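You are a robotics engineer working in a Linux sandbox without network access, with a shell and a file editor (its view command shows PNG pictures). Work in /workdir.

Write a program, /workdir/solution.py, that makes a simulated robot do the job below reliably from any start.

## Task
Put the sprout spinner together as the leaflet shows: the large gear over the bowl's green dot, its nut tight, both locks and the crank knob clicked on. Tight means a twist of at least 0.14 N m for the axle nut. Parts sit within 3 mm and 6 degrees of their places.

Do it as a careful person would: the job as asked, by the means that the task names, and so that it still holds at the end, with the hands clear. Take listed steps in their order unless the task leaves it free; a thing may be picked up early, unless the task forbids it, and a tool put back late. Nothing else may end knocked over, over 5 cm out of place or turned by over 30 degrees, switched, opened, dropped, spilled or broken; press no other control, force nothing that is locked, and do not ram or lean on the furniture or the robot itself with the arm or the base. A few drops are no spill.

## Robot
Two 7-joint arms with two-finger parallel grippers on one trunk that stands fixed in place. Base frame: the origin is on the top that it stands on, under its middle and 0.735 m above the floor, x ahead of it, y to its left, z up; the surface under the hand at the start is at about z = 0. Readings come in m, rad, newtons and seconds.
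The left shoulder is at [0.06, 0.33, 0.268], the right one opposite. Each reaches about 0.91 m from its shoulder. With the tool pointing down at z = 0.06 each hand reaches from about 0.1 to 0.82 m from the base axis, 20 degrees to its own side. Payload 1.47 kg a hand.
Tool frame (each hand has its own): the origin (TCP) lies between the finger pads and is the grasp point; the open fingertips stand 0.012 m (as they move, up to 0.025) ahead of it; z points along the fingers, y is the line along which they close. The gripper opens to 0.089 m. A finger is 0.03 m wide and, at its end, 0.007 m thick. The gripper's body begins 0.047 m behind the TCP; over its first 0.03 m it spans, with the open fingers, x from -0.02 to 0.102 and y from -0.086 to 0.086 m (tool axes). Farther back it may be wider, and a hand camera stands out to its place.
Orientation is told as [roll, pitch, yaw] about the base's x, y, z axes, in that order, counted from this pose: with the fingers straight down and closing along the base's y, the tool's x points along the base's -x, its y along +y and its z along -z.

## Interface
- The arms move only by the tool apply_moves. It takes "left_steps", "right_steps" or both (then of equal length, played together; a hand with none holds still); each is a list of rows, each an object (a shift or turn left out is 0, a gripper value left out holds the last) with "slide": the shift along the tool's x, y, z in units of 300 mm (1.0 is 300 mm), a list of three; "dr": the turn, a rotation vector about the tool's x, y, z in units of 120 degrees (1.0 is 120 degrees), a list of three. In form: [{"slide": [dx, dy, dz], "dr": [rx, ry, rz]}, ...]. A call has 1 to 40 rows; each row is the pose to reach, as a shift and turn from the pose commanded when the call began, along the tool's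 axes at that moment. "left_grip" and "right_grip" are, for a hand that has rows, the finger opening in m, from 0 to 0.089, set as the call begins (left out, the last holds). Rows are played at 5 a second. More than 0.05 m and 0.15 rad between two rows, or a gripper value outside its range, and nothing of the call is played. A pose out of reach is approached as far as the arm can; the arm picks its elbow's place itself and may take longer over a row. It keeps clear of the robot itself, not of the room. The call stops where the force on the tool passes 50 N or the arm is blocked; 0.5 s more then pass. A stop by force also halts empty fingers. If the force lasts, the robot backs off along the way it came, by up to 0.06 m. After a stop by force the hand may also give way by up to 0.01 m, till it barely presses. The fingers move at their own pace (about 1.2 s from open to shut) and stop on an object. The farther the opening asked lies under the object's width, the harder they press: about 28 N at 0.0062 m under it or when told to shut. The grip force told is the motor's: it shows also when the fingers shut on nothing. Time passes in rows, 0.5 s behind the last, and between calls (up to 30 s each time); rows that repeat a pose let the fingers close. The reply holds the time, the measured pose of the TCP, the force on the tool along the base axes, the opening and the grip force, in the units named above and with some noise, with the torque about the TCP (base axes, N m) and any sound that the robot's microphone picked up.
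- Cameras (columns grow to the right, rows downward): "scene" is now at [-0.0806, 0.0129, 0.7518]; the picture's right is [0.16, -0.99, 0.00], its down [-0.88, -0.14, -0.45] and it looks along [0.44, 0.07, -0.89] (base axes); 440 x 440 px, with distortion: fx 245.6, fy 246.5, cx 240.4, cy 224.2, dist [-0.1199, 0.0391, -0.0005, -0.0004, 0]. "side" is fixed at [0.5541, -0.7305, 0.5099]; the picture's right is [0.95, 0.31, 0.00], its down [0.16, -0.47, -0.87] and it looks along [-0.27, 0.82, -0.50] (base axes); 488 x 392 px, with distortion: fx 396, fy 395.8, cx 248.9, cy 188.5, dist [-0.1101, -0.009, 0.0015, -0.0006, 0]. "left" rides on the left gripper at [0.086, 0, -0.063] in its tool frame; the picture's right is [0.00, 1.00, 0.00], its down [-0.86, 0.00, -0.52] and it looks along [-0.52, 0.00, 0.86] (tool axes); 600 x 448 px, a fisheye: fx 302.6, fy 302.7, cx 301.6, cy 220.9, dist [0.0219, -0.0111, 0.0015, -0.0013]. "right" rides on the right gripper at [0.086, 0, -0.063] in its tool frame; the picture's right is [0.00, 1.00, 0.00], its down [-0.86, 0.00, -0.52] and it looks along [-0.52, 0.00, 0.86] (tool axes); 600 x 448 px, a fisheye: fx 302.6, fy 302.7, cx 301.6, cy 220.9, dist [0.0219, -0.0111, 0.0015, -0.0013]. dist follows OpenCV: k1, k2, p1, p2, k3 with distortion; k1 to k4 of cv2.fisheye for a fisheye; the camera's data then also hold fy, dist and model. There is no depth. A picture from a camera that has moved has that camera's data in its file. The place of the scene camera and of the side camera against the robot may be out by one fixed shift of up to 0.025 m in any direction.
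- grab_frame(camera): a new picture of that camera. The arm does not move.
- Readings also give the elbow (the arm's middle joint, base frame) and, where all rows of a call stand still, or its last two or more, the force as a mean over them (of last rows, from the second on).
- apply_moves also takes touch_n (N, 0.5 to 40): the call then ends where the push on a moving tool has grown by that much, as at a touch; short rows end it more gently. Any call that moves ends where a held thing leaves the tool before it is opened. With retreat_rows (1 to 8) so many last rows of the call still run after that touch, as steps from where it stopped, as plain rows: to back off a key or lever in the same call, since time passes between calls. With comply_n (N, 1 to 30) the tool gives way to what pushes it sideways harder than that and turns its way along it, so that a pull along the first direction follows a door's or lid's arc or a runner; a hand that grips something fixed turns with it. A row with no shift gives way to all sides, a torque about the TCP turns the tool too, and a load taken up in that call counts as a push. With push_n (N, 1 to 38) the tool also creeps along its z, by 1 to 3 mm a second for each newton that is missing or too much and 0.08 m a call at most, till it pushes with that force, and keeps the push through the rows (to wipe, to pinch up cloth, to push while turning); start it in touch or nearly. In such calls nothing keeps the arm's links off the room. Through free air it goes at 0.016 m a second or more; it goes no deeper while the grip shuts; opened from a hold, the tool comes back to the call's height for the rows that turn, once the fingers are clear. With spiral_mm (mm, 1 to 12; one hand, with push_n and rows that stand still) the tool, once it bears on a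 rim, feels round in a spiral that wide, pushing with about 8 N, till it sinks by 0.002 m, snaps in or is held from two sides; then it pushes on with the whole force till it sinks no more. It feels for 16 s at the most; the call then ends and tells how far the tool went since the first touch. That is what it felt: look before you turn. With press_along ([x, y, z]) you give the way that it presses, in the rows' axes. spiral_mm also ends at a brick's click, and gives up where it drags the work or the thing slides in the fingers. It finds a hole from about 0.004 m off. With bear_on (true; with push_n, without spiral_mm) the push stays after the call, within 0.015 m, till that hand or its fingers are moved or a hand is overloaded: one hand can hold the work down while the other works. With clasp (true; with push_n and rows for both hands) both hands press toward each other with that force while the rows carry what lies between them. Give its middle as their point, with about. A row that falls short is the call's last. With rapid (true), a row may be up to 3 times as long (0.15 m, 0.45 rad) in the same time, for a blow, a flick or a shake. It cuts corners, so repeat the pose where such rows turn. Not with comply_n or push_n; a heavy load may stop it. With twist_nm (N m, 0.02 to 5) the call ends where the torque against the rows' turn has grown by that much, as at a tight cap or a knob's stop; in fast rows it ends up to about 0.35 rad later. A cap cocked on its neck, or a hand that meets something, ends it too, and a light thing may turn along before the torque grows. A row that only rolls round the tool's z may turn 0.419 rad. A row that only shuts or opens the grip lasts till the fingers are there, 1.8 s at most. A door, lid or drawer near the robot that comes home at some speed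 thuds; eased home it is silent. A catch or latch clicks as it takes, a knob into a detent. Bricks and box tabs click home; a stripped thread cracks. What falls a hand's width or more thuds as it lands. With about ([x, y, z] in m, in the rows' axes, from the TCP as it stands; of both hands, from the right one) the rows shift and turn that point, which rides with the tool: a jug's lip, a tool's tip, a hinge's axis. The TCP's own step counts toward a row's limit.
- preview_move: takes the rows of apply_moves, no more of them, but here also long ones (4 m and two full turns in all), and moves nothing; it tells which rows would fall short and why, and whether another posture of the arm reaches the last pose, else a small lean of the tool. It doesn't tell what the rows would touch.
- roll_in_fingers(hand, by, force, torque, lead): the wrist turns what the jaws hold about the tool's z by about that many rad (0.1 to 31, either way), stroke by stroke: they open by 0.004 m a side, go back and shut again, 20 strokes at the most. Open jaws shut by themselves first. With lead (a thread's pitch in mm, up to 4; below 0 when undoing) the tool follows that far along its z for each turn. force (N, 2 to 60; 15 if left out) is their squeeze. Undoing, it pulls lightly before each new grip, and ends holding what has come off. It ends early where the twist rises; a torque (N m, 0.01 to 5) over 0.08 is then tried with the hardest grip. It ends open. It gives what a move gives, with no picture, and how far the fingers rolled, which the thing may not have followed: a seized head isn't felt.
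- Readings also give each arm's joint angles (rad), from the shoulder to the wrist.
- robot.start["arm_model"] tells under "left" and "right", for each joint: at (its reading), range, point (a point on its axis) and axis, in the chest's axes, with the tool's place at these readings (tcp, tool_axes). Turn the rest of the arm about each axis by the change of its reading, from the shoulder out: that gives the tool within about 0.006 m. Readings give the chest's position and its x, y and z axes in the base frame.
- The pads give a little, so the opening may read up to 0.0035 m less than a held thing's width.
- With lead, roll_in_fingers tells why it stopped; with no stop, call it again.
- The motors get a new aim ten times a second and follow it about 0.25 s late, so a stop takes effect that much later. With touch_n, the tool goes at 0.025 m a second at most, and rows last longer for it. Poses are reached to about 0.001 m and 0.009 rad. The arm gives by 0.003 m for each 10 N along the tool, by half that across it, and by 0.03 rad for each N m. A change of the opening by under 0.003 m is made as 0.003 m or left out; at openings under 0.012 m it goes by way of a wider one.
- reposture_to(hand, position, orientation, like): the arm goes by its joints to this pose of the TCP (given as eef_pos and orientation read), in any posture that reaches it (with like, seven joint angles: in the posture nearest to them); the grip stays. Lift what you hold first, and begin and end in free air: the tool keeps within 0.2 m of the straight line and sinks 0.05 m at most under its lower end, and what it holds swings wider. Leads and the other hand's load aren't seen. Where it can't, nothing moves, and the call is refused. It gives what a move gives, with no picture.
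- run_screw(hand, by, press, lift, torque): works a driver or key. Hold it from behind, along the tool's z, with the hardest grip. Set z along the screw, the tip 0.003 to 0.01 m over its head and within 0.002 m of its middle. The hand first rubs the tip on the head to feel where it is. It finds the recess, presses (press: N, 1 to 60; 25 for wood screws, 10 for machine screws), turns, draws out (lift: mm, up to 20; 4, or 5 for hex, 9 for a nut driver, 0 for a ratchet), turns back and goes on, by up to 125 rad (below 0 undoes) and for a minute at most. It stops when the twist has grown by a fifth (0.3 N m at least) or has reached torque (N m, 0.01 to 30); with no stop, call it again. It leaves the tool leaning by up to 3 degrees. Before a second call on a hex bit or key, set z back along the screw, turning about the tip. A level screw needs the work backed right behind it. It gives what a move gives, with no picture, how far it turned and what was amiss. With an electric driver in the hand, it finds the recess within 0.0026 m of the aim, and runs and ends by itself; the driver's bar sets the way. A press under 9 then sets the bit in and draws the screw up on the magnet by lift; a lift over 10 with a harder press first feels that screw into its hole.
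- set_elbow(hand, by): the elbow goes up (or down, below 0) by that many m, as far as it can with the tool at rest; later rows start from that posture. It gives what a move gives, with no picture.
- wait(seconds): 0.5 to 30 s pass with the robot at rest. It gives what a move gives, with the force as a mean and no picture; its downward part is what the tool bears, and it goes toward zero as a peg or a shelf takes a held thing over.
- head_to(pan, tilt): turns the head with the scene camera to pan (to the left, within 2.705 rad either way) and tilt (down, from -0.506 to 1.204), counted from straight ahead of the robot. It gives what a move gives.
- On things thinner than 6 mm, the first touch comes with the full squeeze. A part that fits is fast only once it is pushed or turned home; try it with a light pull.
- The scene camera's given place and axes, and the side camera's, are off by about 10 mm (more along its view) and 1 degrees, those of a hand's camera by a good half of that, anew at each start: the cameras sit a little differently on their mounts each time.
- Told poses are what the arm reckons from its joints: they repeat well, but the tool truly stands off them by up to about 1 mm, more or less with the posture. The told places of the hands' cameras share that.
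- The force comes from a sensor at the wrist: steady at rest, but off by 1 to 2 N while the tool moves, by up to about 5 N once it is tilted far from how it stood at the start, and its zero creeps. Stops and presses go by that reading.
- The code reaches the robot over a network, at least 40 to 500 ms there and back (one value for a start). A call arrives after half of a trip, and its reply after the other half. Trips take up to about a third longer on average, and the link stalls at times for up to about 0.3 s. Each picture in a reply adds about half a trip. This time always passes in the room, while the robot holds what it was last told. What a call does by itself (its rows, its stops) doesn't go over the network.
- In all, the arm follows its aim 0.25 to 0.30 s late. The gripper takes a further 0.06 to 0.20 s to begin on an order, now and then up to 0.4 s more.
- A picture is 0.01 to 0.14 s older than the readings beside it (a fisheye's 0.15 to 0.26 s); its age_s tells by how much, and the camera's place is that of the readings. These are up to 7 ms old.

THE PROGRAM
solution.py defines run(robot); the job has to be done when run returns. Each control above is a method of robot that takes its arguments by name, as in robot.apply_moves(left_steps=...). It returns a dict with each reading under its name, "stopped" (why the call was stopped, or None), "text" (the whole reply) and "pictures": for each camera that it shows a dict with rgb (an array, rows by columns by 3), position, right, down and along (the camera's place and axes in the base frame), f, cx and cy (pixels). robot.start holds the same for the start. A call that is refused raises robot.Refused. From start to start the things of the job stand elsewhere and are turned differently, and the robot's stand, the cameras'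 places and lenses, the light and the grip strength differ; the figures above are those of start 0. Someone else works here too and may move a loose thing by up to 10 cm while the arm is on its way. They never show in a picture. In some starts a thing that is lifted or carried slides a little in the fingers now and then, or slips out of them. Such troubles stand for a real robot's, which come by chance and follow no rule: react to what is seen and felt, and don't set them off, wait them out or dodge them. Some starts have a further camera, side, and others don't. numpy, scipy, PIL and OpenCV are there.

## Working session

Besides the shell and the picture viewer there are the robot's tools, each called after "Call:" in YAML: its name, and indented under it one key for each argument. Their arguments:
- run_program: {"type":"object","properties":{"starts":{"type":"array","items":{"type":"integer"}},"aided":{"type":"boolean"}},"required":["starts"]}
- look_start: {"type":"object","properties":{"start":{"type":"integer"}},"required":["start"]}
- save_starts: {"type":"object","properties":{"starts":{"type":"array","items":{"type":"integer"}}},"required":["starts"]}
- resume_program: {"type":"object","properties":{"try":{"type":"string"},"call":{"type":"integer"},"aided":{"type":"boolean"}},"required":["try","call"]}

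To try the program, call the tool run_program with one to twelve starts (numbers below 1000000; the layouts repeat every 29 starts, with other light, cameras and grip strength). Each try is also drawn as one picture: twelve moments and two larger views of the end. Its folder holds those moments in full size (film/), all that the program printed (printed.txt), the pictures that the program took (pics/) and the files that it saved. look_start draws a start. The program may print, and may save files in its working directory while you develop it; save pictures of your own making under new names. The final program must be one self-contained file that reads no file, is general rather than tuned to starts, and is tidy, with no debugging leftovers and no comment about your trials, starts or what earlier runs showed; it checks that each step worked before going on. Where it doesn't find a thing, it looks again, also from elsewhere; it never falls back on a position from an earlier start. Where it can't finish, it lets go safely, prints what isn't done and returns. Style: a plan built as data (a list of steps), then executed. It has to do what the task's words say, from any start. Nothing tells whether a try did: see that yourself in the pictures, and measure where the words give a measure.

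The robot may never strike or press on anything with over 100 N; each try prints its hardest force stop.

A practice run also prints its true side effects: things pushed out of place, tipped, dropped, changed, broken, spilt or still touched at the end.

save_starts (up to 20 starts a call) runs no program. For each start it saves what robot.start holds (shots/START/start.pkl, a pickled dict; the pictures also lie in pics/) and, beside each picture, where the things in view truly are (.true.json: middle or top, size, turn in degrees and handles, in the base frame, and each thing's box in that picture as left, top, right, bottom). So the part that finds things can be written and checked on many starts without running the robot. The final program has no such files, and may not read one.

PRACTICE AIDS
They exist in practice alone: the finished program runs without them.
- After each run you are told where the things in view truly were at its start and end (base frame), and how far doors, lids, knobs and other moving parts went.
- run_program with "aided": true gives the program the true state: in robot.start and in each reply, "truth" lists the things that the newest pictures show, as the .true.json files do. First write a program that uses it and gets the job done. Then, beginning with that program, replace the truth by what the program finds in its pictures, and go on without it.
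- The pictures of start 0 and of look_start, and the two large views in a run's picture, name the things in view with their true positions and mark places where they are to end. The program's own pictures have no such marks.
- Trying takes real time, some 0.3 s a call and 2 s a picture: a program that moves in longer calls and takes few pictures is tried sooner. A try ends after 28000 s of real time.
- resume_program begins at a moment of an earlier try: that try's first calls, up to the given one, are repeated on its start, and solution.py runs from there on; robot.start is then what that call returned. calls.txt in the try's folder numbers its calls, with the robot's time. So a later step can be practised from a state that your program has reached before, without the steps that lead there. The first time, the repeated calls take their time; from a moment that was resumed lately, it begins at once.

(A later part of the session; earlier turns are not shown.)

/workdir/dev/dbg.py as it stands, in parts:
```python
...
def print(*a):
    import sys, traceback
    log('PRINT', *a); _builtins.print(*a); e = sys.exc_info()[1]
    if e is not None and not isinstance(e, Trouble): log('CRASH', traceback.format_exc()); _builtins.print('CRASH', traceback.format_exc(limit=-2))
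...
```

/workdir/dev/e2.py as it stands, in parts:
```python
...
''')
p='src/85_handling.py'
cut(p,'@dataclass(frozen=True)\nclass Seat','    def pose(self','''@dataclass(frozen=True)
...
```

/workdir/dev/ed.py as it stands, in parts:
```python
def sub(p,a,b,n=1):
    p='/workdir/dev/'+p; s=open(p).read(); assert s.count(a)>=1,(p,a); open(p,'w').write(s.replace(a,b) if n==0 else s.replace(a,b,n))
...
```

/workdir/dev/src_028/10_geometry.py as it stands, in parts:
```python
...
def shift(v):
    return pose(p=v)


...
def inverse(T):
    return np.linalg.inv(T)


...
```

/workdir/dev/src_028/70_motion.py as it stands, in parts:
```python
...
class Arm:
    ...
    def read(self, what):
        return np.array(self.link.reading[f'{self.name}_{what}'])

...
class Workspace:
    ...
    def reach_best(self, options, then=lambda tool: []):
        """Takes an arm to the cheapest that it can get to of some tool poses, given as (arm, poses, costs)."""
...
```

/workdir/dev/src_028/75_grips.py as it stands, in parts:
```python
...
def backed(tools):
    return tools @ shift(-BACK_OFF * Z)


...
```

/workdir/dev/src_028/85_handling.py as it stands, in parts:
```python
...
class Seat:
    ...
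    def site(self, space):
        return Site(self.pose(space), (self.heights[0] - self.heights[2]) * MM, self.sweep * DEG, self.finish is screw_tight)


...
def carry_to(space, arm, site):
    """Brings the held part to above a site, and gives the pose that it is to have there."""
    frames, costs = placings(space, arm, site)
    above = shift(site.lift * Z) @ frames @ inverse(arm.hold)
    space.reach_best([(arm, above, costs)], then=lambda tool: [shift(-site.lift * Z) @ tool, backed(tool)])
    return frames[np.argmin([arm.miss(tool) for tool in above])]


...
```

```bash
cd /workdir; python dev/U.py 029 | grep -E '!!' | cut -c1-520; cat dev/src/*.py | awk '{ if (length($0)>120) a++; if (length($0)>125) b++; if (length($0)>130) c++ } END {print a,b,c}'; cat > dev/t111.py <<'EOF'
import ast,glob,re,collections
src=''.join(open(f).read() for f in sorted(glob.glob('/workdir/dev/src/*.py')))
tree=ast.parse(src); defs=[]
for n in ast.walk(tree):
    if isinstance(n,(ast.FunctionDef,ast.ClassDef)): defs.append(n.name)
for n in tree.body:
    if isinstance(n,ast.Assign):
        for t in n.targets: defs+=[x.id for x in ast.walk(t) if isinstance(x,ast.Name)]
    if isinstance(n,(ast.Import,ast.ImportFrom)): defs+=[a.asname or a.name for a in n.names]
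cnt=collections.Counter(re.findall(r'\w+',src))
print('unused',[d for d in defs if cnt[d]<2])
for n in ast.walk(tree):
    if isinstance(n,ast.FunctionDef):
        names={x.id for x in ast.walk(n) if isinstance(x,ast.Name) and isinstance(x.ctx,ast.Load)}
        st={x.id for x in ast.walk(n) if isinstance(x,ast.Name) and isinstance(x.ctx,ast.Store)}|{a.arg for a in n.args.args}
        u=st-names-{'_','self'}
        if u: print(n.name,u)
attrs=collections.Counter((x.attr,isinstance(x.ctx,ast.Load)) for x in ast.walk(tree) if isinstance(x,ast.Attribute))
print('attr never read',[a for (a,l) in attrs if not l and (a,True) not in attrs])
EOF
python dev/t111.py
```

```text
disc 139 106s L(0.5 0.0 -0.0) R a-0 u0 d11.5 t0 !!the drive disc slipped out of the fingers L(0.2 1.1 -0.8) R a-8 u-0 d11.5 t2 H.56/.84(-0.0 0.3 -1.3) S.73/.51(0.5 0.2 -0.5) on -1.0[0.0 0.5] I.85(-0.4 -0.6 -1.4)
lock1 136 103s L(1.0 1.6 -0.0) R a90 u-9 d4.0 t5 ~ the right arm does not reach there ~ the right arm does not reach there ~ the right arm does not reach there ~ the right arm does not reach there !!no arm gets to where it is needed H.44/.51(0.3 -0.8 -0.1) L(0.7 0.5 -0.0) R a45 u8 d1.0 t45 H.70/.56(-0.6 1.1 0.1) S.74/.87(-0.4 1.4 -0.3) on 0.0[0.8 -0.2] snap@21
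lgear 130 124s L(-1.1 -0.6 -1.3) R a-15 u12 d1.5 t7 H.28/.46(-1.2 -1.3 -0.5) S.83/.39(-1.1 -1.1 -0.0) !!the large gear slipped out of the fingers RECOGNISE L(1.1 -0.2 -1.7) L a-8 u12 d1.0 t10 H.54/.62(-1.2 0.8 -1.1) S!.64/.41(-0.7 -0.7 0.3) FIND_SPIN H.44/.69(-1.9 -0.3 -1.3) S.72/.40(-0.5 -1.2 0.4) on -1.3[-0.0 -0.2] I.66(-0.7 0.1 -1.5)
lgear 139 133s L(-0.5 -0.4 -1.9) R a-45 u13 d1.0 t33 !!the large gear is no longer where it was L(-0.2 0.2 -1.5) R a-45 u13 d1.0 t33 H.30/.89(2.1 -3.0 -0.3) S.44/.81(0.4 -0.3 0.2) SPIRAL on -1.8[-1.6 2.9] FIND_SPIN
knob 130 223s P179.0/180.0 L(-0.5 0.1 -0.5) R a-30 u-11 d2.0 t61 thud@? ~ the knob slipped out of the fingers !!the knob slipped out of the fingers P179.0/180.0 L(-2.4 -0.3 -0.0) R a-120 u-10 d5.0 t60 RELAY115 H.35/.37(-0.7 0.4 -1.2) L(-0.4 -0.2 -0.5) R a60 u9 d4.0 t30 thud@? ~ the knob slipped out of the fingers !!the knob slipped out of the fingers P179.0/180.0 L(-0.3 -0.1 -0.5) R a-90 u0 d5.0 t0 H.53/.54(-0.4 0.5 0.2) S.47/.23(1.3 0.1 0.4) on 2.6[0.1 -0.4] snap@13
54 15 4
unused ['run']
rest {'space'}
screw_tight {'space'}
attr never read ['match']
```

```bash
cd /workdir/dev; cat > e1.py <<'EOF'
from ed import *
sub('src/85_handling.py','''    above = shift(site.lift * Z) @ frames @ inverse(arm.hold)
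    space.reach_best([(arm, above, costs)], then=lambda tool: [shift(-site.lift * Z) @ tool, backed(tool)])
''','''    above, down = shift(site.lift * Z) @ frames @ inverse(arm.hold), shift(-site.lift * Z)
    space.reach_best([(arm, above, costs)], then=lambda tool: [down @ tool, backed(down @ tool)])
''')
EOF
python e1.py; awk 'length($0)>120 {print FILENAME":"FNR":"$0}' src/*.py | sed 's/src\///; s/_[a-z]*.py//'
```

```text
20:12:FINGER += [(x, out, back, r) for out, back, r in ((9, 45, 9), (17, 55, 10), (26, 65, 11), (30, 75, 12)) for x in (-9, 9)]
20:88:            bend = np.arccos((dot(reach, reach) - dot(W - E, W - E) - dot(E - S, E - S)) / (2 * length(W - E) * length(E - S)))
30:50:    It is held by the first of its `bands` if that can be done. `marks` are spots of another colour (x, y, z, radius) that
30:135:                  rings=(Ring(14, 11), Ring(14, 5), Ring(0, 5.5), *[Ring(z, 37.3, teeth=28, depth=5.2) for z in (0, 8)]),
30:150:    The pose of a part that has `fallen` is only a guess, and a close look has made sure of one that is `certain`. One with
40:116:                share = ramp(cv2.morphologyEx(light, cv2.MORPH_BLACKHAT, np.ones((71, 71))), 0.5, 1.1) * ramp(light, 4.3, 3.8)
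40:134:        """This view less the pixels that show any of these things, and less all outside the mouth of a `window` bowl."""
50:39:        centres, outer = (np.repeat([piece[i] for piece in pieces], [len(piece[0]) for piece in pieces], 0) for i in (2, 3))
50:55:        return np.where(self.outer[:, None], 0.8 * step if self.teeth else sharp * (0.35 + 0.9 * np.maximum(step, -0.3)), sharp)
50:111:    state, result = np.r_[np.zeros(6), untwist(camera.mount) if camera else np.zeros(6), np.zeros(3 * count + 1)], Fit(guess)
50:113:        edges = [Edges(kind, shift(own) @ result.pose, view, reach) for view, own in zip(views, state[12:-1].reshape(-1, 3))]
50:130:            change = np.linalg.solve(jacobian.T * weight @ jacobian + prior, jacobian.T * weight @ offset - prior @ state)
50:158:    rings = view.project(centre) + np.array([0.35, 1.9])[:, None, None] * heading(circle(12))[:, :2] * radius * view.scale(centre)
50:172:    """The pose turned to where the part's colour juts out beyond its rim, on two opposite sides as far as these show."""
55:33:        seen, seen_around = disk_mean(visible, 0, 0.85 * kind.radius), disk_mean(visible, outside, outside + 0.012) + 1e-3
55:45:    """The boards that parts are laid out on: rectangles of their size that cover much of their colour and little wood."""
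55:53:    shapes = [ramp(board_distance([Thing(BOARD, spin(Z, yaw))], around), SEARCH_CELL / 2, -SEARCH_CELL / 2) for yaw in yaws]
55:56:    return [Thing(BOARD, pose(turn(Z, yaw), place * [1, 1, 0])) for yaw, place in zip(yaws[likeness.argmax(0)[peaks]], grid[peaks])]
55:154:    places = [place for _, place in sorted(seen, key=lambda sighting: -sighting[0])[:2 if kind.small else 8:1 if kind.small else 3]]
60:69:        hull = cv2.fillConvexPoly(np.zeros(x.shape, np.uint8), cv2.convexHull(np.int32(np.argwhere(self.table)[:, ::-1])), 1)
60:77:        """False where a part would be in or behind something on the far side, so that it can only be a picture of one."""
70:55:    `load` is the thing it holds, by which `band`; `hold` is that thing's pose in the tool, and `grip` the tool pose on it
70:93:        return np.concatenate([*self.chain.balls(q), moved_balls(self.chain.forward(q), np.array([*HAND_BULK, *held]))], -2)
70:136:            reply = self.command('reposture_to', hand=self.name, position=(place_of(target) - self.camera.offset).tolist(),
70:198:                if all(q is not None and all(abs(q - dead).max() > 0.05 for dead in self.dead_ends) for q in stops[1:-1]):
70:232:        return bool(self.mounted) and thing.middle[2] > 0.03 and length((thing.middle - self.mounted[0].middle)[:2]) < 0.115
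70:251:                distance[near] = np.minimum(distance[near], thing.kind.distance(carry(inverse(thing.pose), points[near])))
70:257:        The robot itself keeps its fingers out of a wider zone round the columns, whose edge counts as the least clearance.
70:264:                       apart(hand, arm.chain.column), apart(hand, inner), apart(fingers, self.keep_out) + LEAST_CLEARANCE], 0)
70:290:        detours = [[arm.q, *vias, goal] for vias in itertools.product(*(self.ways_out(arm, q, avoid) for q in (arm.q, goal)))]
70:320:        """Takes an arm to a tool pose, with room to go on to the poses `then`. A pose that it fails at is remembered."""
70:337:            cost += 3 * np.exp(-(length(place_of(tools - failed)) / 0.1) ** 2 - ((tools - failed)[:, :3, :3] ** 2).sum((1, 2)))
70:343:            return 0.25 * abs(q - arm.q).max(1) + 2 * self.tightness(self.posture_clearance(arm, q), LEAST_CLEARANCE, 0.04)
75:91:    `upright` whether the tool has to be along the part's axis. A part that topples when let go ends at the pose `after`.
75:105:            return np.where(off < 3 * MM, 0, np.inf) if self.upright else 0.6 * np.arccos(np.clip(-poses[:, 2, 2], -1, 1))
75:128:    """Level places with room for a thing and the hand round it: one near the thing, and one that both arms reach well."""
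75:162:    """The first move of the cheapest way to the seat: the arm, its band and tool pose, and the site to take the thing to."""
80:17:        return 3 * abs(np.arcsin(directions[:, 2]) - elevation) + 6 * ramp(nearest, math.cos(40 * DEG), math.cos(15 * DEG))
80:48:        other in space.mounted and thing in space.mounted or length(other.middle - view.eye) < length(thing.middle - view.eye))]
80:61:    """Overlapping pictures of the whole table, taken from the hands along a line ahead of the robot, each time another."""
80:76:    return sorted(views, key=lambda view: length(view.eye - point) + 1 - view.sees(point + 0.03 * heading(circle(8))).mean())
80:80:    """From 0 to 1: less for a place inside something else, behind the arms, or where a close look has led to nothing."""
80:162:    """Calibrates both hands, shifts their told places so that they agree on where the bowl is, and charts the table anew."""
80:174:    """The loose part of a kind that is nearest to a place. One that is not on the table may have fallen into the spinner."""
80:238:                fit(kind, thing.pose, [view_of(space, thing, view)], slack(0.5, 0.5), (2, 2)).quality > 0.18 for view in views):
85:34:        return Site(self.pose(space), (self.heights[0] - self.heights[2]) * MM, self.sweep * DEG, self.finish is screw_tight)
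85:135:    motion = shift(place_of(T - body) * [1, 1, 0]) @ about(place_of(body), spin(Z, wrap(yaw_of(T) - yaw_of(body), math.pi)))
85:146:    """Tells whether a view shows the spinner where it was, and corrects its place a little, the more the steeper the view."""
85:163:            for _, place in sightings(top.kind, [view], centre - 0.2, centre + 0.2, top.pose[2, 3] + top.kind.rings[0].z * MM)[:1]:
85:176:        view = look_at(space, carry(gear.pose, np.r_[CRANK, 21] * MM), 0.16, from_near(Z + lean * gear.pose[:3, 0]), gear)
85:192:    """Lowers the held part onto its seat, feeling for the way in where it does not go by itself; False if there is none."""
85:209:    turning = [functools.partial(turn_to, share * seat.sweep * DEG) for share in (0.5, 1, 0.3, -0.4, -1, 0) if seat.kind.teeth]
85:231:    lean = 0.2 * arm.tool[2, 2] * unit((thing.middle - arm.base) * [1, 1, 0]) - 0.15 * unit(outward) * ramp(length(outward), 0.06, 0.09)
85:239:    tools = pose(turn(Z, circle(24)) @ FINGERS_DOWN, carry(thing.pose, thing.kind.height * Z) + (fingertip(0) + 0.035) * Z)
```

```bash
cd /workdir/dev; ls src; wc -l src/*.py; awk 'length($0)>120 {print FILENAME":"FNR":"length($0)}' src/*.py | wc -l; diff -r src src_028 | head -30; cat build.py
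```

```text
00_head.py
10_geometry.py
20_kinematics.py
30_parts.py
40_views.py
50_fitting.py
55_finding.py
60_room.py
70_motion.py
75_grips.py
80_looking.py
85_handling.py
90_plan.py
    39 src/00_head.py
   170 src/10_geometry.py
   119 src/20_kinematics.py
   170 src/30_parts.py
   139 src/40_views.py
   178 src/50_fitting.py
   173 src/55_finding.py
    78 src/60_room.py
   361 src/70_motion.py
   180 src/75_grips.py
   288 src/80_looking.py
   395 src/85_handling.py
    54 src/90_plan.py
  2344 total
54
diff -r src/85_handling.py src_028/85_handling.py
110,111c110,111
<     above, down = shift(site.lift * Z) @ frames @ inverse(arm.hold), shift(-site.lift * Z)
<     space.reach_best([(arm, above, costs)], then=lambda tool: [down @ tool, backed(down @ tool)])
---
>     above = shift(site.lift * Z) @ frames @ inverse(arm.hold)
>     space.reach_best([(arm, above, costs)], then=lambda tool: [shift(-site.lift * Z) @ tool, backed(tool)])
import sys,glob,os
def source(extra=()):
    files=sorted(glob.glob('/workdir/dev/src/[0-9]*.py'))
    return '\n\n'.join(open(f).read() for f in files+list(extra))
if __name__=='__main__':
    s=source(sys.argv[1:]); open('/workdir/solution.py','w').write(s); compile(s,'solution.py','exec'); print(len(s.split('\n')),'lines')
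```

```bash
cd /workdir/dev; cat src/00_head.py src/10_geometry.py src/20_kinematics.py src/30_parts.py
```

```text
"""Puts the sprout spinner together with two arms.

PLAN, at the end of this file, lists the leaflet's steps. For each step the robot finds the part in its hand
cameras, plans a grip that suits both the part's resting place and its seat (setting it down in between where
none does), fits the part by feel and then checks it. Lengths are in metres unless a table says millimetres.
"""
import contextlib
import copy
import functools
import itertools
import math
import re
from dataclasses import dataclass, field

import cv2
import numpy as np
from scipy import ndimage
from scipy.linalg import block_diag
from scipy.spatial.transform import Rotation

MM = 0.001
DEG = math.pi / 180
X, Y, Z = np.eye(3)


class Trouble(Exception):
    """An action did not have the effect it should have."""


class Blocked(Trouble):
    """An arm does not get to a pose."""


class Lost(Trouble):
    """A part is not where it was thought to be, and has to be searched for."""

    def __init__(self, thing, why):
        super().__init__(f'the {thing.kind.name} is lost: {why}')
        thing.tries, thing.certain = 0, False
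# ---------------------------------------------------------------- geometry

def length(v):
    return np.sqrt(dot(v, v))


def unit(v):
    return np.asarray(v, float) / np.maximum(length(v), 1e-12)[..., None]


def dot(a, b):
    return np.einsum('...i,...i', a, b)


def wrap(angle, period=2 * math.pi):
    return (angle + period / 2) % period - period / 2


def ramp(value, zero, one):
    """Goes from 0 to 1 while the value goes from `zero` to `one`."""
    return np.clip((value - zero) / (one - zero), 0, 1)


def circle(count):
    return np.arange(count) * 2 * math.pi / count


def heading(angle):
    return np.stack([np.cos(angle), np.sin(angle), np.zeros_like(angle)], -1)


def turn(axis, angle):
    """Rotation matrices about one axis, for an angle or an array of them."""
    angle = np.asarray(angle, float)[..., None, None]
    x, y, z = unit(axis)
    k = np.array([[0, -z, y], [z, 0, -x], [-y, x, 0]])
    return np.eye(3) + np.sin(angle) * k + (1 - np.cos(angle)) * (k @ k)


def apply(R, v):
    return (R @ np.asarray(v)[..., None])[..., 0]


def angle_about(axis, a, b):
    """The turn about the axis that takes a toward b."""
    return np.arctan2(dot(axis, np.cross(a, b)), dot(a, b) - dot(a, axis) * dot(b, axis))


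def angle_between(a, b):
    return math.acos(np.clip(unit(a) @ unit(b), -1, 1))


def pose(R=np.eye(3), p=np.zeros(3)):
    """Homogeneous matrices from rotations and positions."""
    T = np.zeros(np.broadcast_shapes(np.shape(R)[:-2], np.shape(p)[:-1]) + (4, 4))
    T[..., :3, :3], T[..., :3, 3], T[..., 3, 3] = R, p, 1
    return T


def shift(v):
    return pose(p=v)


def spin(axis, angle):
    return pose(turn(axis, angle))


def twist(v):
    """The pose made of a shift v[:3] and a rotation vector v[3:]."""
    return pose(Rotation.from_rotvec(v[3:]).as_matrix(), v[:3])


def untwist(T):
    return np.r_[T[:3, 3], Rotation.from_matrix(T[:3, :3]).as_rotvec()]


def inverse(T):
    return np.linalg.inv(T)


def carry(T, points):
    """Points given in the frames T, in the frame that T is given in."""
    points = np.asarray(points, float)
    if points.ndim == 1:
        return apply(T[..., :3, :3], points) + T[..., :3, 3]
    return points @ T[..., :3, :3].swapaxes(-1, -2) + T[..., None, :3, 3]


def place_of(T):
    return T[..., :3, 3]


def axis_of(T):
    return T[..., :3, 2]


def yaw_of(T):
    return math.atan2(T[1, 0] - T[0, 1], T[0, 0] + T[1, 1])


def tilt_of(T):
    return angle_between(axis_of(T), Z)


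def euler_angles(R):
    """Roll, pitch and yaw, also where the pitch is a right angle."""
    yaw = math.atan2(R[1, 0], R[0, 0])
    R = turn(Z, -yaw) @ R
    return [math.atan2(-R[1, 2], R[1, 1]), math.atan2(-R[2, 0], R[0, 0]), yaw]


def levelled(T):
    return pose(turn(Z, yaw_of(T)), place_of(T))


def squared(T):
    """The frame turned about its own z till its y is level."""
    return T @ spin(Z, angle_about(Z, Y, np.cross(T[2, :3], Z)))


def about(point, T):
    """The motion T, made about a point instead of the origin."""
    return shift(point) @ T @ shift(-np.asarray(point))


def line(start, end, step, swing):
    """Poses from just after `start` to `end`, at most `step` and `swing` apart."""
    way = untwist(inverse(start) @ end)
    count = max(1, math.ceil(length(way[:3]) / step), math.ceil(length(way[3:]) / swing))
    return [start @ twist(way * (i + 1) / count) for i in range(count)]


@dataclass(frozen=True)
class Solid:
    """An upright frustum, in millimetres, drawn out to a rounded box by `core` and hollow if it has a `wall`."""
    z: tuple
    r: tuple
    at: tuple = (0, 0)
    core: tuple = (0, 0)
    wall: float = 0

    def distance(self, points):
        p = points / MM
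        (z0, z1), (r0, r1) = self.z, self.r
        dx, dy = abs(p[..., 0] - self.at[0]) - self.core[0], abs(p[..., 1] - self.at[1]) - self.core[1]
        side = np.hypot(np.maximum(dx, 0), np.maximum(dy, 0)) + np.minimum(np.maximum(dx, dy), 0)
        side = side - r0 - (r1 - r0) * ramp(p[..., 2], z0, z1)
        if self.wall:
            side = np.maximum(side, -self.wall - side)
        end = np.maximum(z0 - p[..., 2], p[..., 2] - z1)
        return (np.hypot(np.maximum(side, 0), np.maximum(end, 0)) + np.minimum(np.maximum(side, end), 0)) * MM

    def rims(self):
        """Points round the lower and the upper edge, and the outward direction at each."""
        (a, b), radius = self.core, max(self.r)
        steps = math.ceil(2 + 1.5 * math.sqrt(radius))
        cores, outs = [], []
        for quarter, (start, end) in enumerate(zip([(a, -b), (a, b), (-a, b), (-a, -b)],
                                                   [(a, b), (-a, b), (-a, -b), (a, -b)])):
            straight = np.linspace(start, end, math.ceil(math.dist(start, end) / 4), endpoint=False)
            cores += [*straight, *[end] * steps]
            outs += [quarter] * len(straight) + [quarter + i / steps for i in range(steps)]
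        outs = heading(np.array(outs) * math.pi / 2)
        cores = np.c_[np.add(cores, self.at), np.zeros(len(outs))]
        return np.stack([(cores + r * outs + z * Z) * MM for z, r in zip(self.z, self.r)]), outs


def rod(z0, z1, r0, r1=None, **more):
    return Solid((z0, z1), (r0, r1 or r0), **more)
# ---------------------------------------------------------------- the robot's shape and kinematics

FINGERS_DOWN = np.diag([-1.0, 1.0, -1.0])
WIDEST = 0.0888
PAD_HALF_WIDTH, PAD_LENGTH = 15 * MM, 32 * MM
JOINT_MARGINS = np.array([0.08, 0.08, 0.08, 0.04, 0.08, 0.08, 0.15])

# Balls that fill a finger: x, outward from the pad, back from the tip, radius (mm).
FINGER = [(x, out, 0.2, 0.2) for x in (-14.8, 14.8) for out in (0.8, 6.8)]
FINGER += [(x, 3.5, back, 3.5) for back in (3.5, 11) for x in (-11.5, -6, 0, 6, 11.5)]
FINGER += [(x, 6, back, 6) for back in (21, 29, 37) for x in (-9, 0, 9)]
FINGER += [(x, out, back, r) for out, back, r in ((9, 45, 9), (17, 55, 10), (26, 65, 11), (30, 75, 12)) for x in (-9, 9)]
# Balls that fill the gripper's body, its plug and its camera: x, y, z in the tool frame, radius (mm).
BODY = [(0, y, -76, 26) for y in (-30, 0, 30)] + [(0, y, z, 38) for y in (-22, 22) for z in (-110, -140)]
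BODY += [(0, 0, -175, 46), (0, 0, -215, 48), (0, 0, -255, 50), (50, 0, -100, 18)]
BODY += [(-47, y, z, 15) for y in (-8, 8) for z in (-89, -108)]
BODY += [(x, y, z, 14) for x in (78, 94) for y in (-10, 10) for z in (-66, -88)]
HAND_BULK = np.array([(0, 0, -20, 65), (30, 0, -85, 90), (0, 0, -170, 60), (0, 0, -240, 60)]) * MM


def fingertip(gap):
    """How far the tips stand ahead of the TCP: the fingers swing on links as they open."""
    return math.sqrt(0.055 ** 2 - (gap / 2 - 0.009) ** 2) - 0.0297


def finger_balls(gap):
    x, out, back, radius = np.array(FINGER).T * MM
    return np.concatenate([np.c_[x, side * (gap / 2 + out), fingertip(gap) - back, radius] for side in (-1, 1)])


def hand_balls(*gaps):
    return np.concatenate([np.array(BODY) * MM] + [finger_balls(gap) for gap in gaps])


def moved_balls(T, balls):
    centres = carry(T, balls[:, :3])
    return np.concatenate([centres, np.broadcast_to(balls[:, 3:], centres.shape[:-1] + (1,))], -1)


class Chain:
    """Kinematics of one arm. The inverse keeps the elbow upright over the line from shoulder to wrist."""

    def __init__(self, model, chest, axes):
        axes = np.array(axes)
        self.low, self.high = np.array(model['range']).T
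        self.low[5] = 0  # The arm finds no way back from a wrist bent the other way.
        self.point = np.array(chest) + np.array(model['point']) @ axes
        self.axis = unit(np.array(model['axis']) @ axes)
        self.tool = pose(Rotation.from_matrix((np.array(model['tool_axes']) @ axes).T).as_matrix(),
                         np.array(chest) + np.array(model['tcp']) @ axes)
        to_zero = np.array(self.links(-np.array(model['at'])))
        self.point = apply(to_zero[:, :3, :3], self.point) + place_of(to_zero)
        self.axis, self.tool = apply(to_zero[:, :3, :3], self.axis), to_zero[6] @ self.tool
        self.shoulder, _, upper, elbow, wrist, _, _ = self.point
        fore = wrist + dot(elbow - wrist, self.axis[4]) * self.axis[4]
        self.column = np.array([[*self.shoulder[:2], z, 0.058] for z in np.linspace(0.03, self.shoulder[2], 7)])
        self.keep_out = np.array([[*self.shoulder[:2], z, 0.084] for z in np.linspace(0.054, self.shoulder[2], 7)])
        out = self.axis[1] * np.sign(self.axis[1] @ self.shoulder)
        self.inner = [(1, self.shoulder + t * (upper - self.shoulder) - aside * out, 0.06)
                      for t, aside in ((0, 0), (0, 0.07), (0.3, 0.06), (0.45, 0), (0.7, 0))]
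        self.outer = [(2, elbow + aside * out, 0.05) for aside in (-0.052, 0, 0.052)]
        self.outer += [(2, self.shoulder + 0.85 * (upper - self.shoulder) - 0.02 * out, 0.055)]
        self.outer += [(3, (elbow + fore) / 2 + 0.15 * (wrist - fore) + 0.065 * out, 0.04)]
        self.outer += [(3, fore + t * (wrist - fore) + aside * out, 0.055)
                       for t, aside in ((0.3, 0.035), (0.35, 0), (0.6, 0), (0.8, 0))]
        self.outer += [(4, wrist + aside * out, 0.05) for aside in (-0.02, 0.04)]

    def links(self, q):
        """For postures q, each link's motion away from the zero posture."""
        motions = [about(self.point[j], spin(self.axis[j], q[..., j])) for j in range(7)]
        return list(itertools.accumulate(motions, np.matmul))

    def forward(self, q):
        return self.links(q)[6] @ self.tool

    def balls(self, q):
        """Balls that fill the upper arm, and balls that fill the arm from the elbow to the wrist."""
        links = self.links(q)
        return [np.concatenate([moved_balls(links[j], np.r_[p, r][None]) for j, p, r in group], -2)
                for group in (self.inner, self.outer)]

    def solve(self, tools, q7):
        """The postures that bring the wrist to its place for given last joints, and by how much each is askew."""
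        a, (S, _, _, E, W, _, G) = self.axis, self.point
        hand = tools @ inverse(self.tool) @ about(G, spin(a[6], -q7))
        reach, pitch_axis, roll_axis = carry(hand, W) - S, hand[..., :3, :3] @ a[5], hand[..., :3, :3] @ a[6]
        with np.errstate(invalid='ignore'):
            bend = np.arccos((dot(reach, reach) - dot(W - E, W - E) - dot(E - S, E - S)) / (2 * length(W - E) * length(E - S)))
        q4 = angle_about(a[3], W - E, E - S) % (2 * math.pi) + bend
        q1 = angle_about(a[0], E - S, reach)
        q2 = angle_about(a[1], turn(a[3], q4) @ (W - E) + E - S, apply(turn(a[0], -q1), reach))
        to_forearm = turn(a[3], -q4) @ turn(a[1], -q2) @ turn(a[0], -q1)
        pitch_axis, roll_axis = apply(to_forearm, pitch_axis), apply(to_forearm, roll_axis)
        q5 = angle_about(a[4], a[5], pitch_axis)
        q6 = angle_about(a[5], a[6], apply(turn(a[4], -q5), roll_axis))
        return np.stack(np.broadcast_arrays(q1, q2, 0, q4, q5, q6, q7), -1), pitch_axis @ a[4]

    def strain(self, q):
        """How awkward postures are: wrist twisted, arm stretched, joints near their ends. Infinite out of range."""
        room = np.minimum(q - self.low, self.high - q)
        strain = 0.3 * q[..., 4] ** 2 + 3 * ramp(q[..., 3], 1.0, 0.4) ** 2 + 2 * (ramp(room, 0.35, 0) ** 2).sum(-1)
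        return np.where((room > JOINT_MARGINS).all(-1) & (abs(q[..., 4]) < 2), strain, np.inf)

    def postures(self, tools):
        """The easiest posture for each tool pose; NaN where there is none."""
        q7 = np.linspace(self.low[6], self.high[6], 33)
        askew = self.solve(tools[:, None], q7)[1]
        which, at = np.nonzero(askew[:, :-1] * askew[:, 1:] < 0)
        before, after = askew[which, at], askew[which, at + 1]
        found, askew = self.solve(tools[which], q7[at] + (q7[1] - q7[0]) * before / (before - after))
        strain, best = np.where(abs(askew) < 0.01, self.strain(found), np.inf), np.full((len(tools), 7), np.nan)
        for i in np.argsort(-strain):
            if np.isfinite(strain[i]):
                best[which[i]] = found[i]
        return best

    def posture(self, tool):
        q = self.postures(tool[None])[0]
        return q if np.isfinite(q).all() else None
# ---------------------------------------------------------------- the parts

@dataclass(frozen=True)
class Ring:
    """A level circular edge, in millimetres, notched to some `depth` if it has `teeth`."""
    z: float
    r: float
    at: tuple = (0, 0)
    teeth: int = 0
    depth: float = 0

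    @property
    def centre(self):
        return np.array([*self.at, self.z]) * MM

    def outline(self):
        """Points on the edge, and the stretch of edge that each stands for."""
        if self.teeth:
            angles = (np.arange(self.teeth)[:, None] + [-0.35, -0.25, -0.1, 0.1, 0.25, 0.35]).ravel() / self.teeth
            radii = self.r - self.depth * np.tile([1, 0.55, 0, 0, 0.55, 1], self.teeth)
        else:
            angles = np.linspace(0, 1, 4 * math.ceil(2 + 1.5 * math.sqrt(self.r)), endpoint=False)
            radii = np.full(len(angles), self.r)
        corners = self.centre + radii[:, None] * heading(2 * math.pi * angles) * MM
        stretches = np.roll(corners, -1, 0) - corners
        return corners + stretches / 2 * bool(self.teeth), stretches


@dataclass(frozen=True)
class Band:
    """The stretch of a part that the fingers close on, in millimetres."""
    z: tuple
    width: float
    at: tuple = (0, 0)

    @property
    def shut(self):
        return self.width * MM

    @property
    def ajar(self):
        return min(self.shut + 12 * MM, WIDEST)


@dataclass(frozen=True, eq=False)
class Kind:
    """The shape of a part, upright as in the finished spinner, with the origin in the middle of its foot.

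    It is held by the first of its `bands` if that can be done. `marks` are spots of another colour (x, y, z, radius) that
    tell which way the part is turned. `lying` are the tilts, in degrees, at which it can rest aslant. Set down at the
    first tilt of `toppling`, it settles at the second.
    """
    name: str
    colour: str
    solids: tuple
    bands: tuple = ()
    rings: tuple = ()
    metal: tuple = ()
    marks: tuple = ()
    lying: tuple = ()
    toppling: tuple = (180, 180)
    eared: bool = False

    def skin(self):
        """Points on the part's edges, as balls without a size."""
        points = np.concatenate([s.rims[0].reshape(-1, 3) for s in self.solids + self.metal])
        return np.c_[points, np.zeros(len(points))]

    def height(self):
        return max(s.z[1] for s in self.solids) * MM

    def middle(self):
        return Z * self.height / 2

    def radius(self):
        return max(max(s.r) for s in self.solids) * MM

    def extent(self):
        return length(self.skin[:, :3] - self.middle).max()

    @property
    def small(self):
        return self.radius < 0.02

    @property
    def wide(self):
        return self.radius > 0.05

    @property
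    def teeth(self):
        return max([ring.teeth for ring in self.rings], default=0)

    def distance(self, points):
        return np.min([s.distance(points) for s in self.solids + self.metal], 0)

    def shows(self, points, eye):
        """Which points on the part the part itself does not hide from the eye."""
        sight = points + np.array([2.5, 5, 9, 14, 22])[:, None, None] * MM * unit(eye - points)
        return np.all([solid.distance(sight) > -0.4 * MM for solid in self.solids], (0, 1))


EARS = ((92, 0), (-92, 0))
AXLE = (0, -48)
CRANK = (25, 0)
GREEN_DOT = np.array([0, -72, 44]) * MM
BOWL_MOUTH = rod(85, 85.5, 73)

BOWL = Kind('bowl', 'white',
            (rod(0, 85.5, 64, 79, wall=5.3), *[rod(79.5, 85.5, 0.5, at=(x, 0), core=(12, 11)) for x in (-90, 90)]),
            rings=(Ring(85.5, 79), Ring(85.5, 73.7)),
            metal=tuple(rod(85.5, 103, 3.75, at=ear) for ear in EARS), eared=True)
BASKET = Kind('basket', 'green', (rod(0, 60, 56, 67, wall=4), rod(0, 4, 56), rod(0, 20, 8.8), rod(20, 26, 4.3)),
              bands=(Band((5, 20), 17.6),), rings=(Ring(60, 67), Ring(60, 63.3), Ring(20, 9)))
DISC = Kind('drive disc', 'white', (rod(6, 10, 67), rod(0, 6, 60), rod(10, 20, 7.5)),
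            bands=(Band((22, 46), 9.4),), rings=(Ring(9.8, 67), Ring(45.8, 4.7)), metal=(rod(20, 46, 4.6),))
LID = Kind('lid', 'blue',
           (rod(0, 2.4, 79), rod(2.4, 4, 79, 77.6), rod(4, 29, 1, at=(0, 33), core=(24, 5)),
            *[rod(0, 4, 11, at=ear) for ear in EARS], rod(0, 4, 0.5, core=(88, 8.5))),
           bands=(Band((6, 29), 12, at=(0, 33)),), rings=(Ring(4, 5.5), *[Ring(4, 4.7, ear) for ear in EARS]),
           metal=(rod(4, 17.5, 5, at=AXLE), rod(17.5, 29, 3.4, at=AXLE)), marks=((*AXLE, 19, 4.5),), eared=True)
LOCK = Kind('lock', 'red', (rod(0, 18, 9), rod(18, 20, 9, 7.3)),
            bands=(Band((0, 18), 18),), lying=(90,), toppling=(115, 90),
            rings=(Ring(18, 9), Ring(20, 7.3), Ring(0, 9), Ring(0, 4.5)))
SMALL_GEAR = Kind('small gear', 'yellow', (rod(0, 8, 14.5), rod(8, 19, 9.4)),
                  bands=(Band((8, 19), 18.8), Band((0, 8), 29)), lying=(112,), toppling=(45, 0),
                  rings=(Ring(19, 9.4), Ring(19, 4.5), Ring(0, 5), *[Ring(z, 15, teeth=10, depth=5.4) for z in (0, 8)]))
LARGE_GEAR = Kind('large gear', 'orange', (rod(0, 8, 37), rod(8, 14, 11)),
                  bands=(Band((0, 8), 74.4),), lying=(-168.5,), toppling=(72, 0),
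                  rings=(Ring(14, 11), Ring(14, 5), Ring(0, 5.5), *[Ring(z, 37.3, teeth=28, depth=5.2) for z in (0, 8)]),
                  metal=(rod(8, 21, 3, at=CRANK),), marks=((*CRANK, 10, 2.8), (*CRANK, 21, 3)))
NUT = Kind('nut', 'white', (rod(12, 24.3, 12.3), rod(24.3, 26, 12.3, 11), rod(0, 12, 6.75)),
           bands=(Band((12, 24.3), 24.8),), lying=(90, 65), toppling=(115, 90),
           rings=(Ring(24.3, 12.3), Ring(12, 12.3), Ring(0, 6.75), Ring(0, 3.6)))
KNOB = Kind('knob', 'black', (rod(0, 10, 6.75), rod(10, 28, 6.75, 9.3), rod(28, 39, 9.3, 9.5), rod(39, 44, 9.5, 6.5)),
            bands=(Band((25, 40), 19), Band((0, 10), 13.5)), lying=(90,), toppling=(115, 90))
PARTS = (BOWL, BASKET, LID, LARGE_GEAR, DISC, SMALL_GEAR, LOCK, LOCK, NUT, KNOB)
CLICKING = (LOCK, KNOB)


@dataclass(eq=False)
class Thing:
    """A part or a fixture at its pose.

    The pose of a part that has `fallen` is only a guess, and a close look has made sure of one that is `certain`. One with
    no `tries` left is searched for anew.
    """
    kind: Kind
    pose: np.ndarray
    fallen: bool = False
    certain: bool = False
    tries: int = 3

    @property
    def middle(self):
        return carry(self.pose, self.kind.middle)

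    @property
    def box(self):
        points = carry(self.pose, self.kind.skin[:, :3])
        return points.min(0), points.max(0)

    @property
    def bottom(self):
        return self.box[0][2]
```

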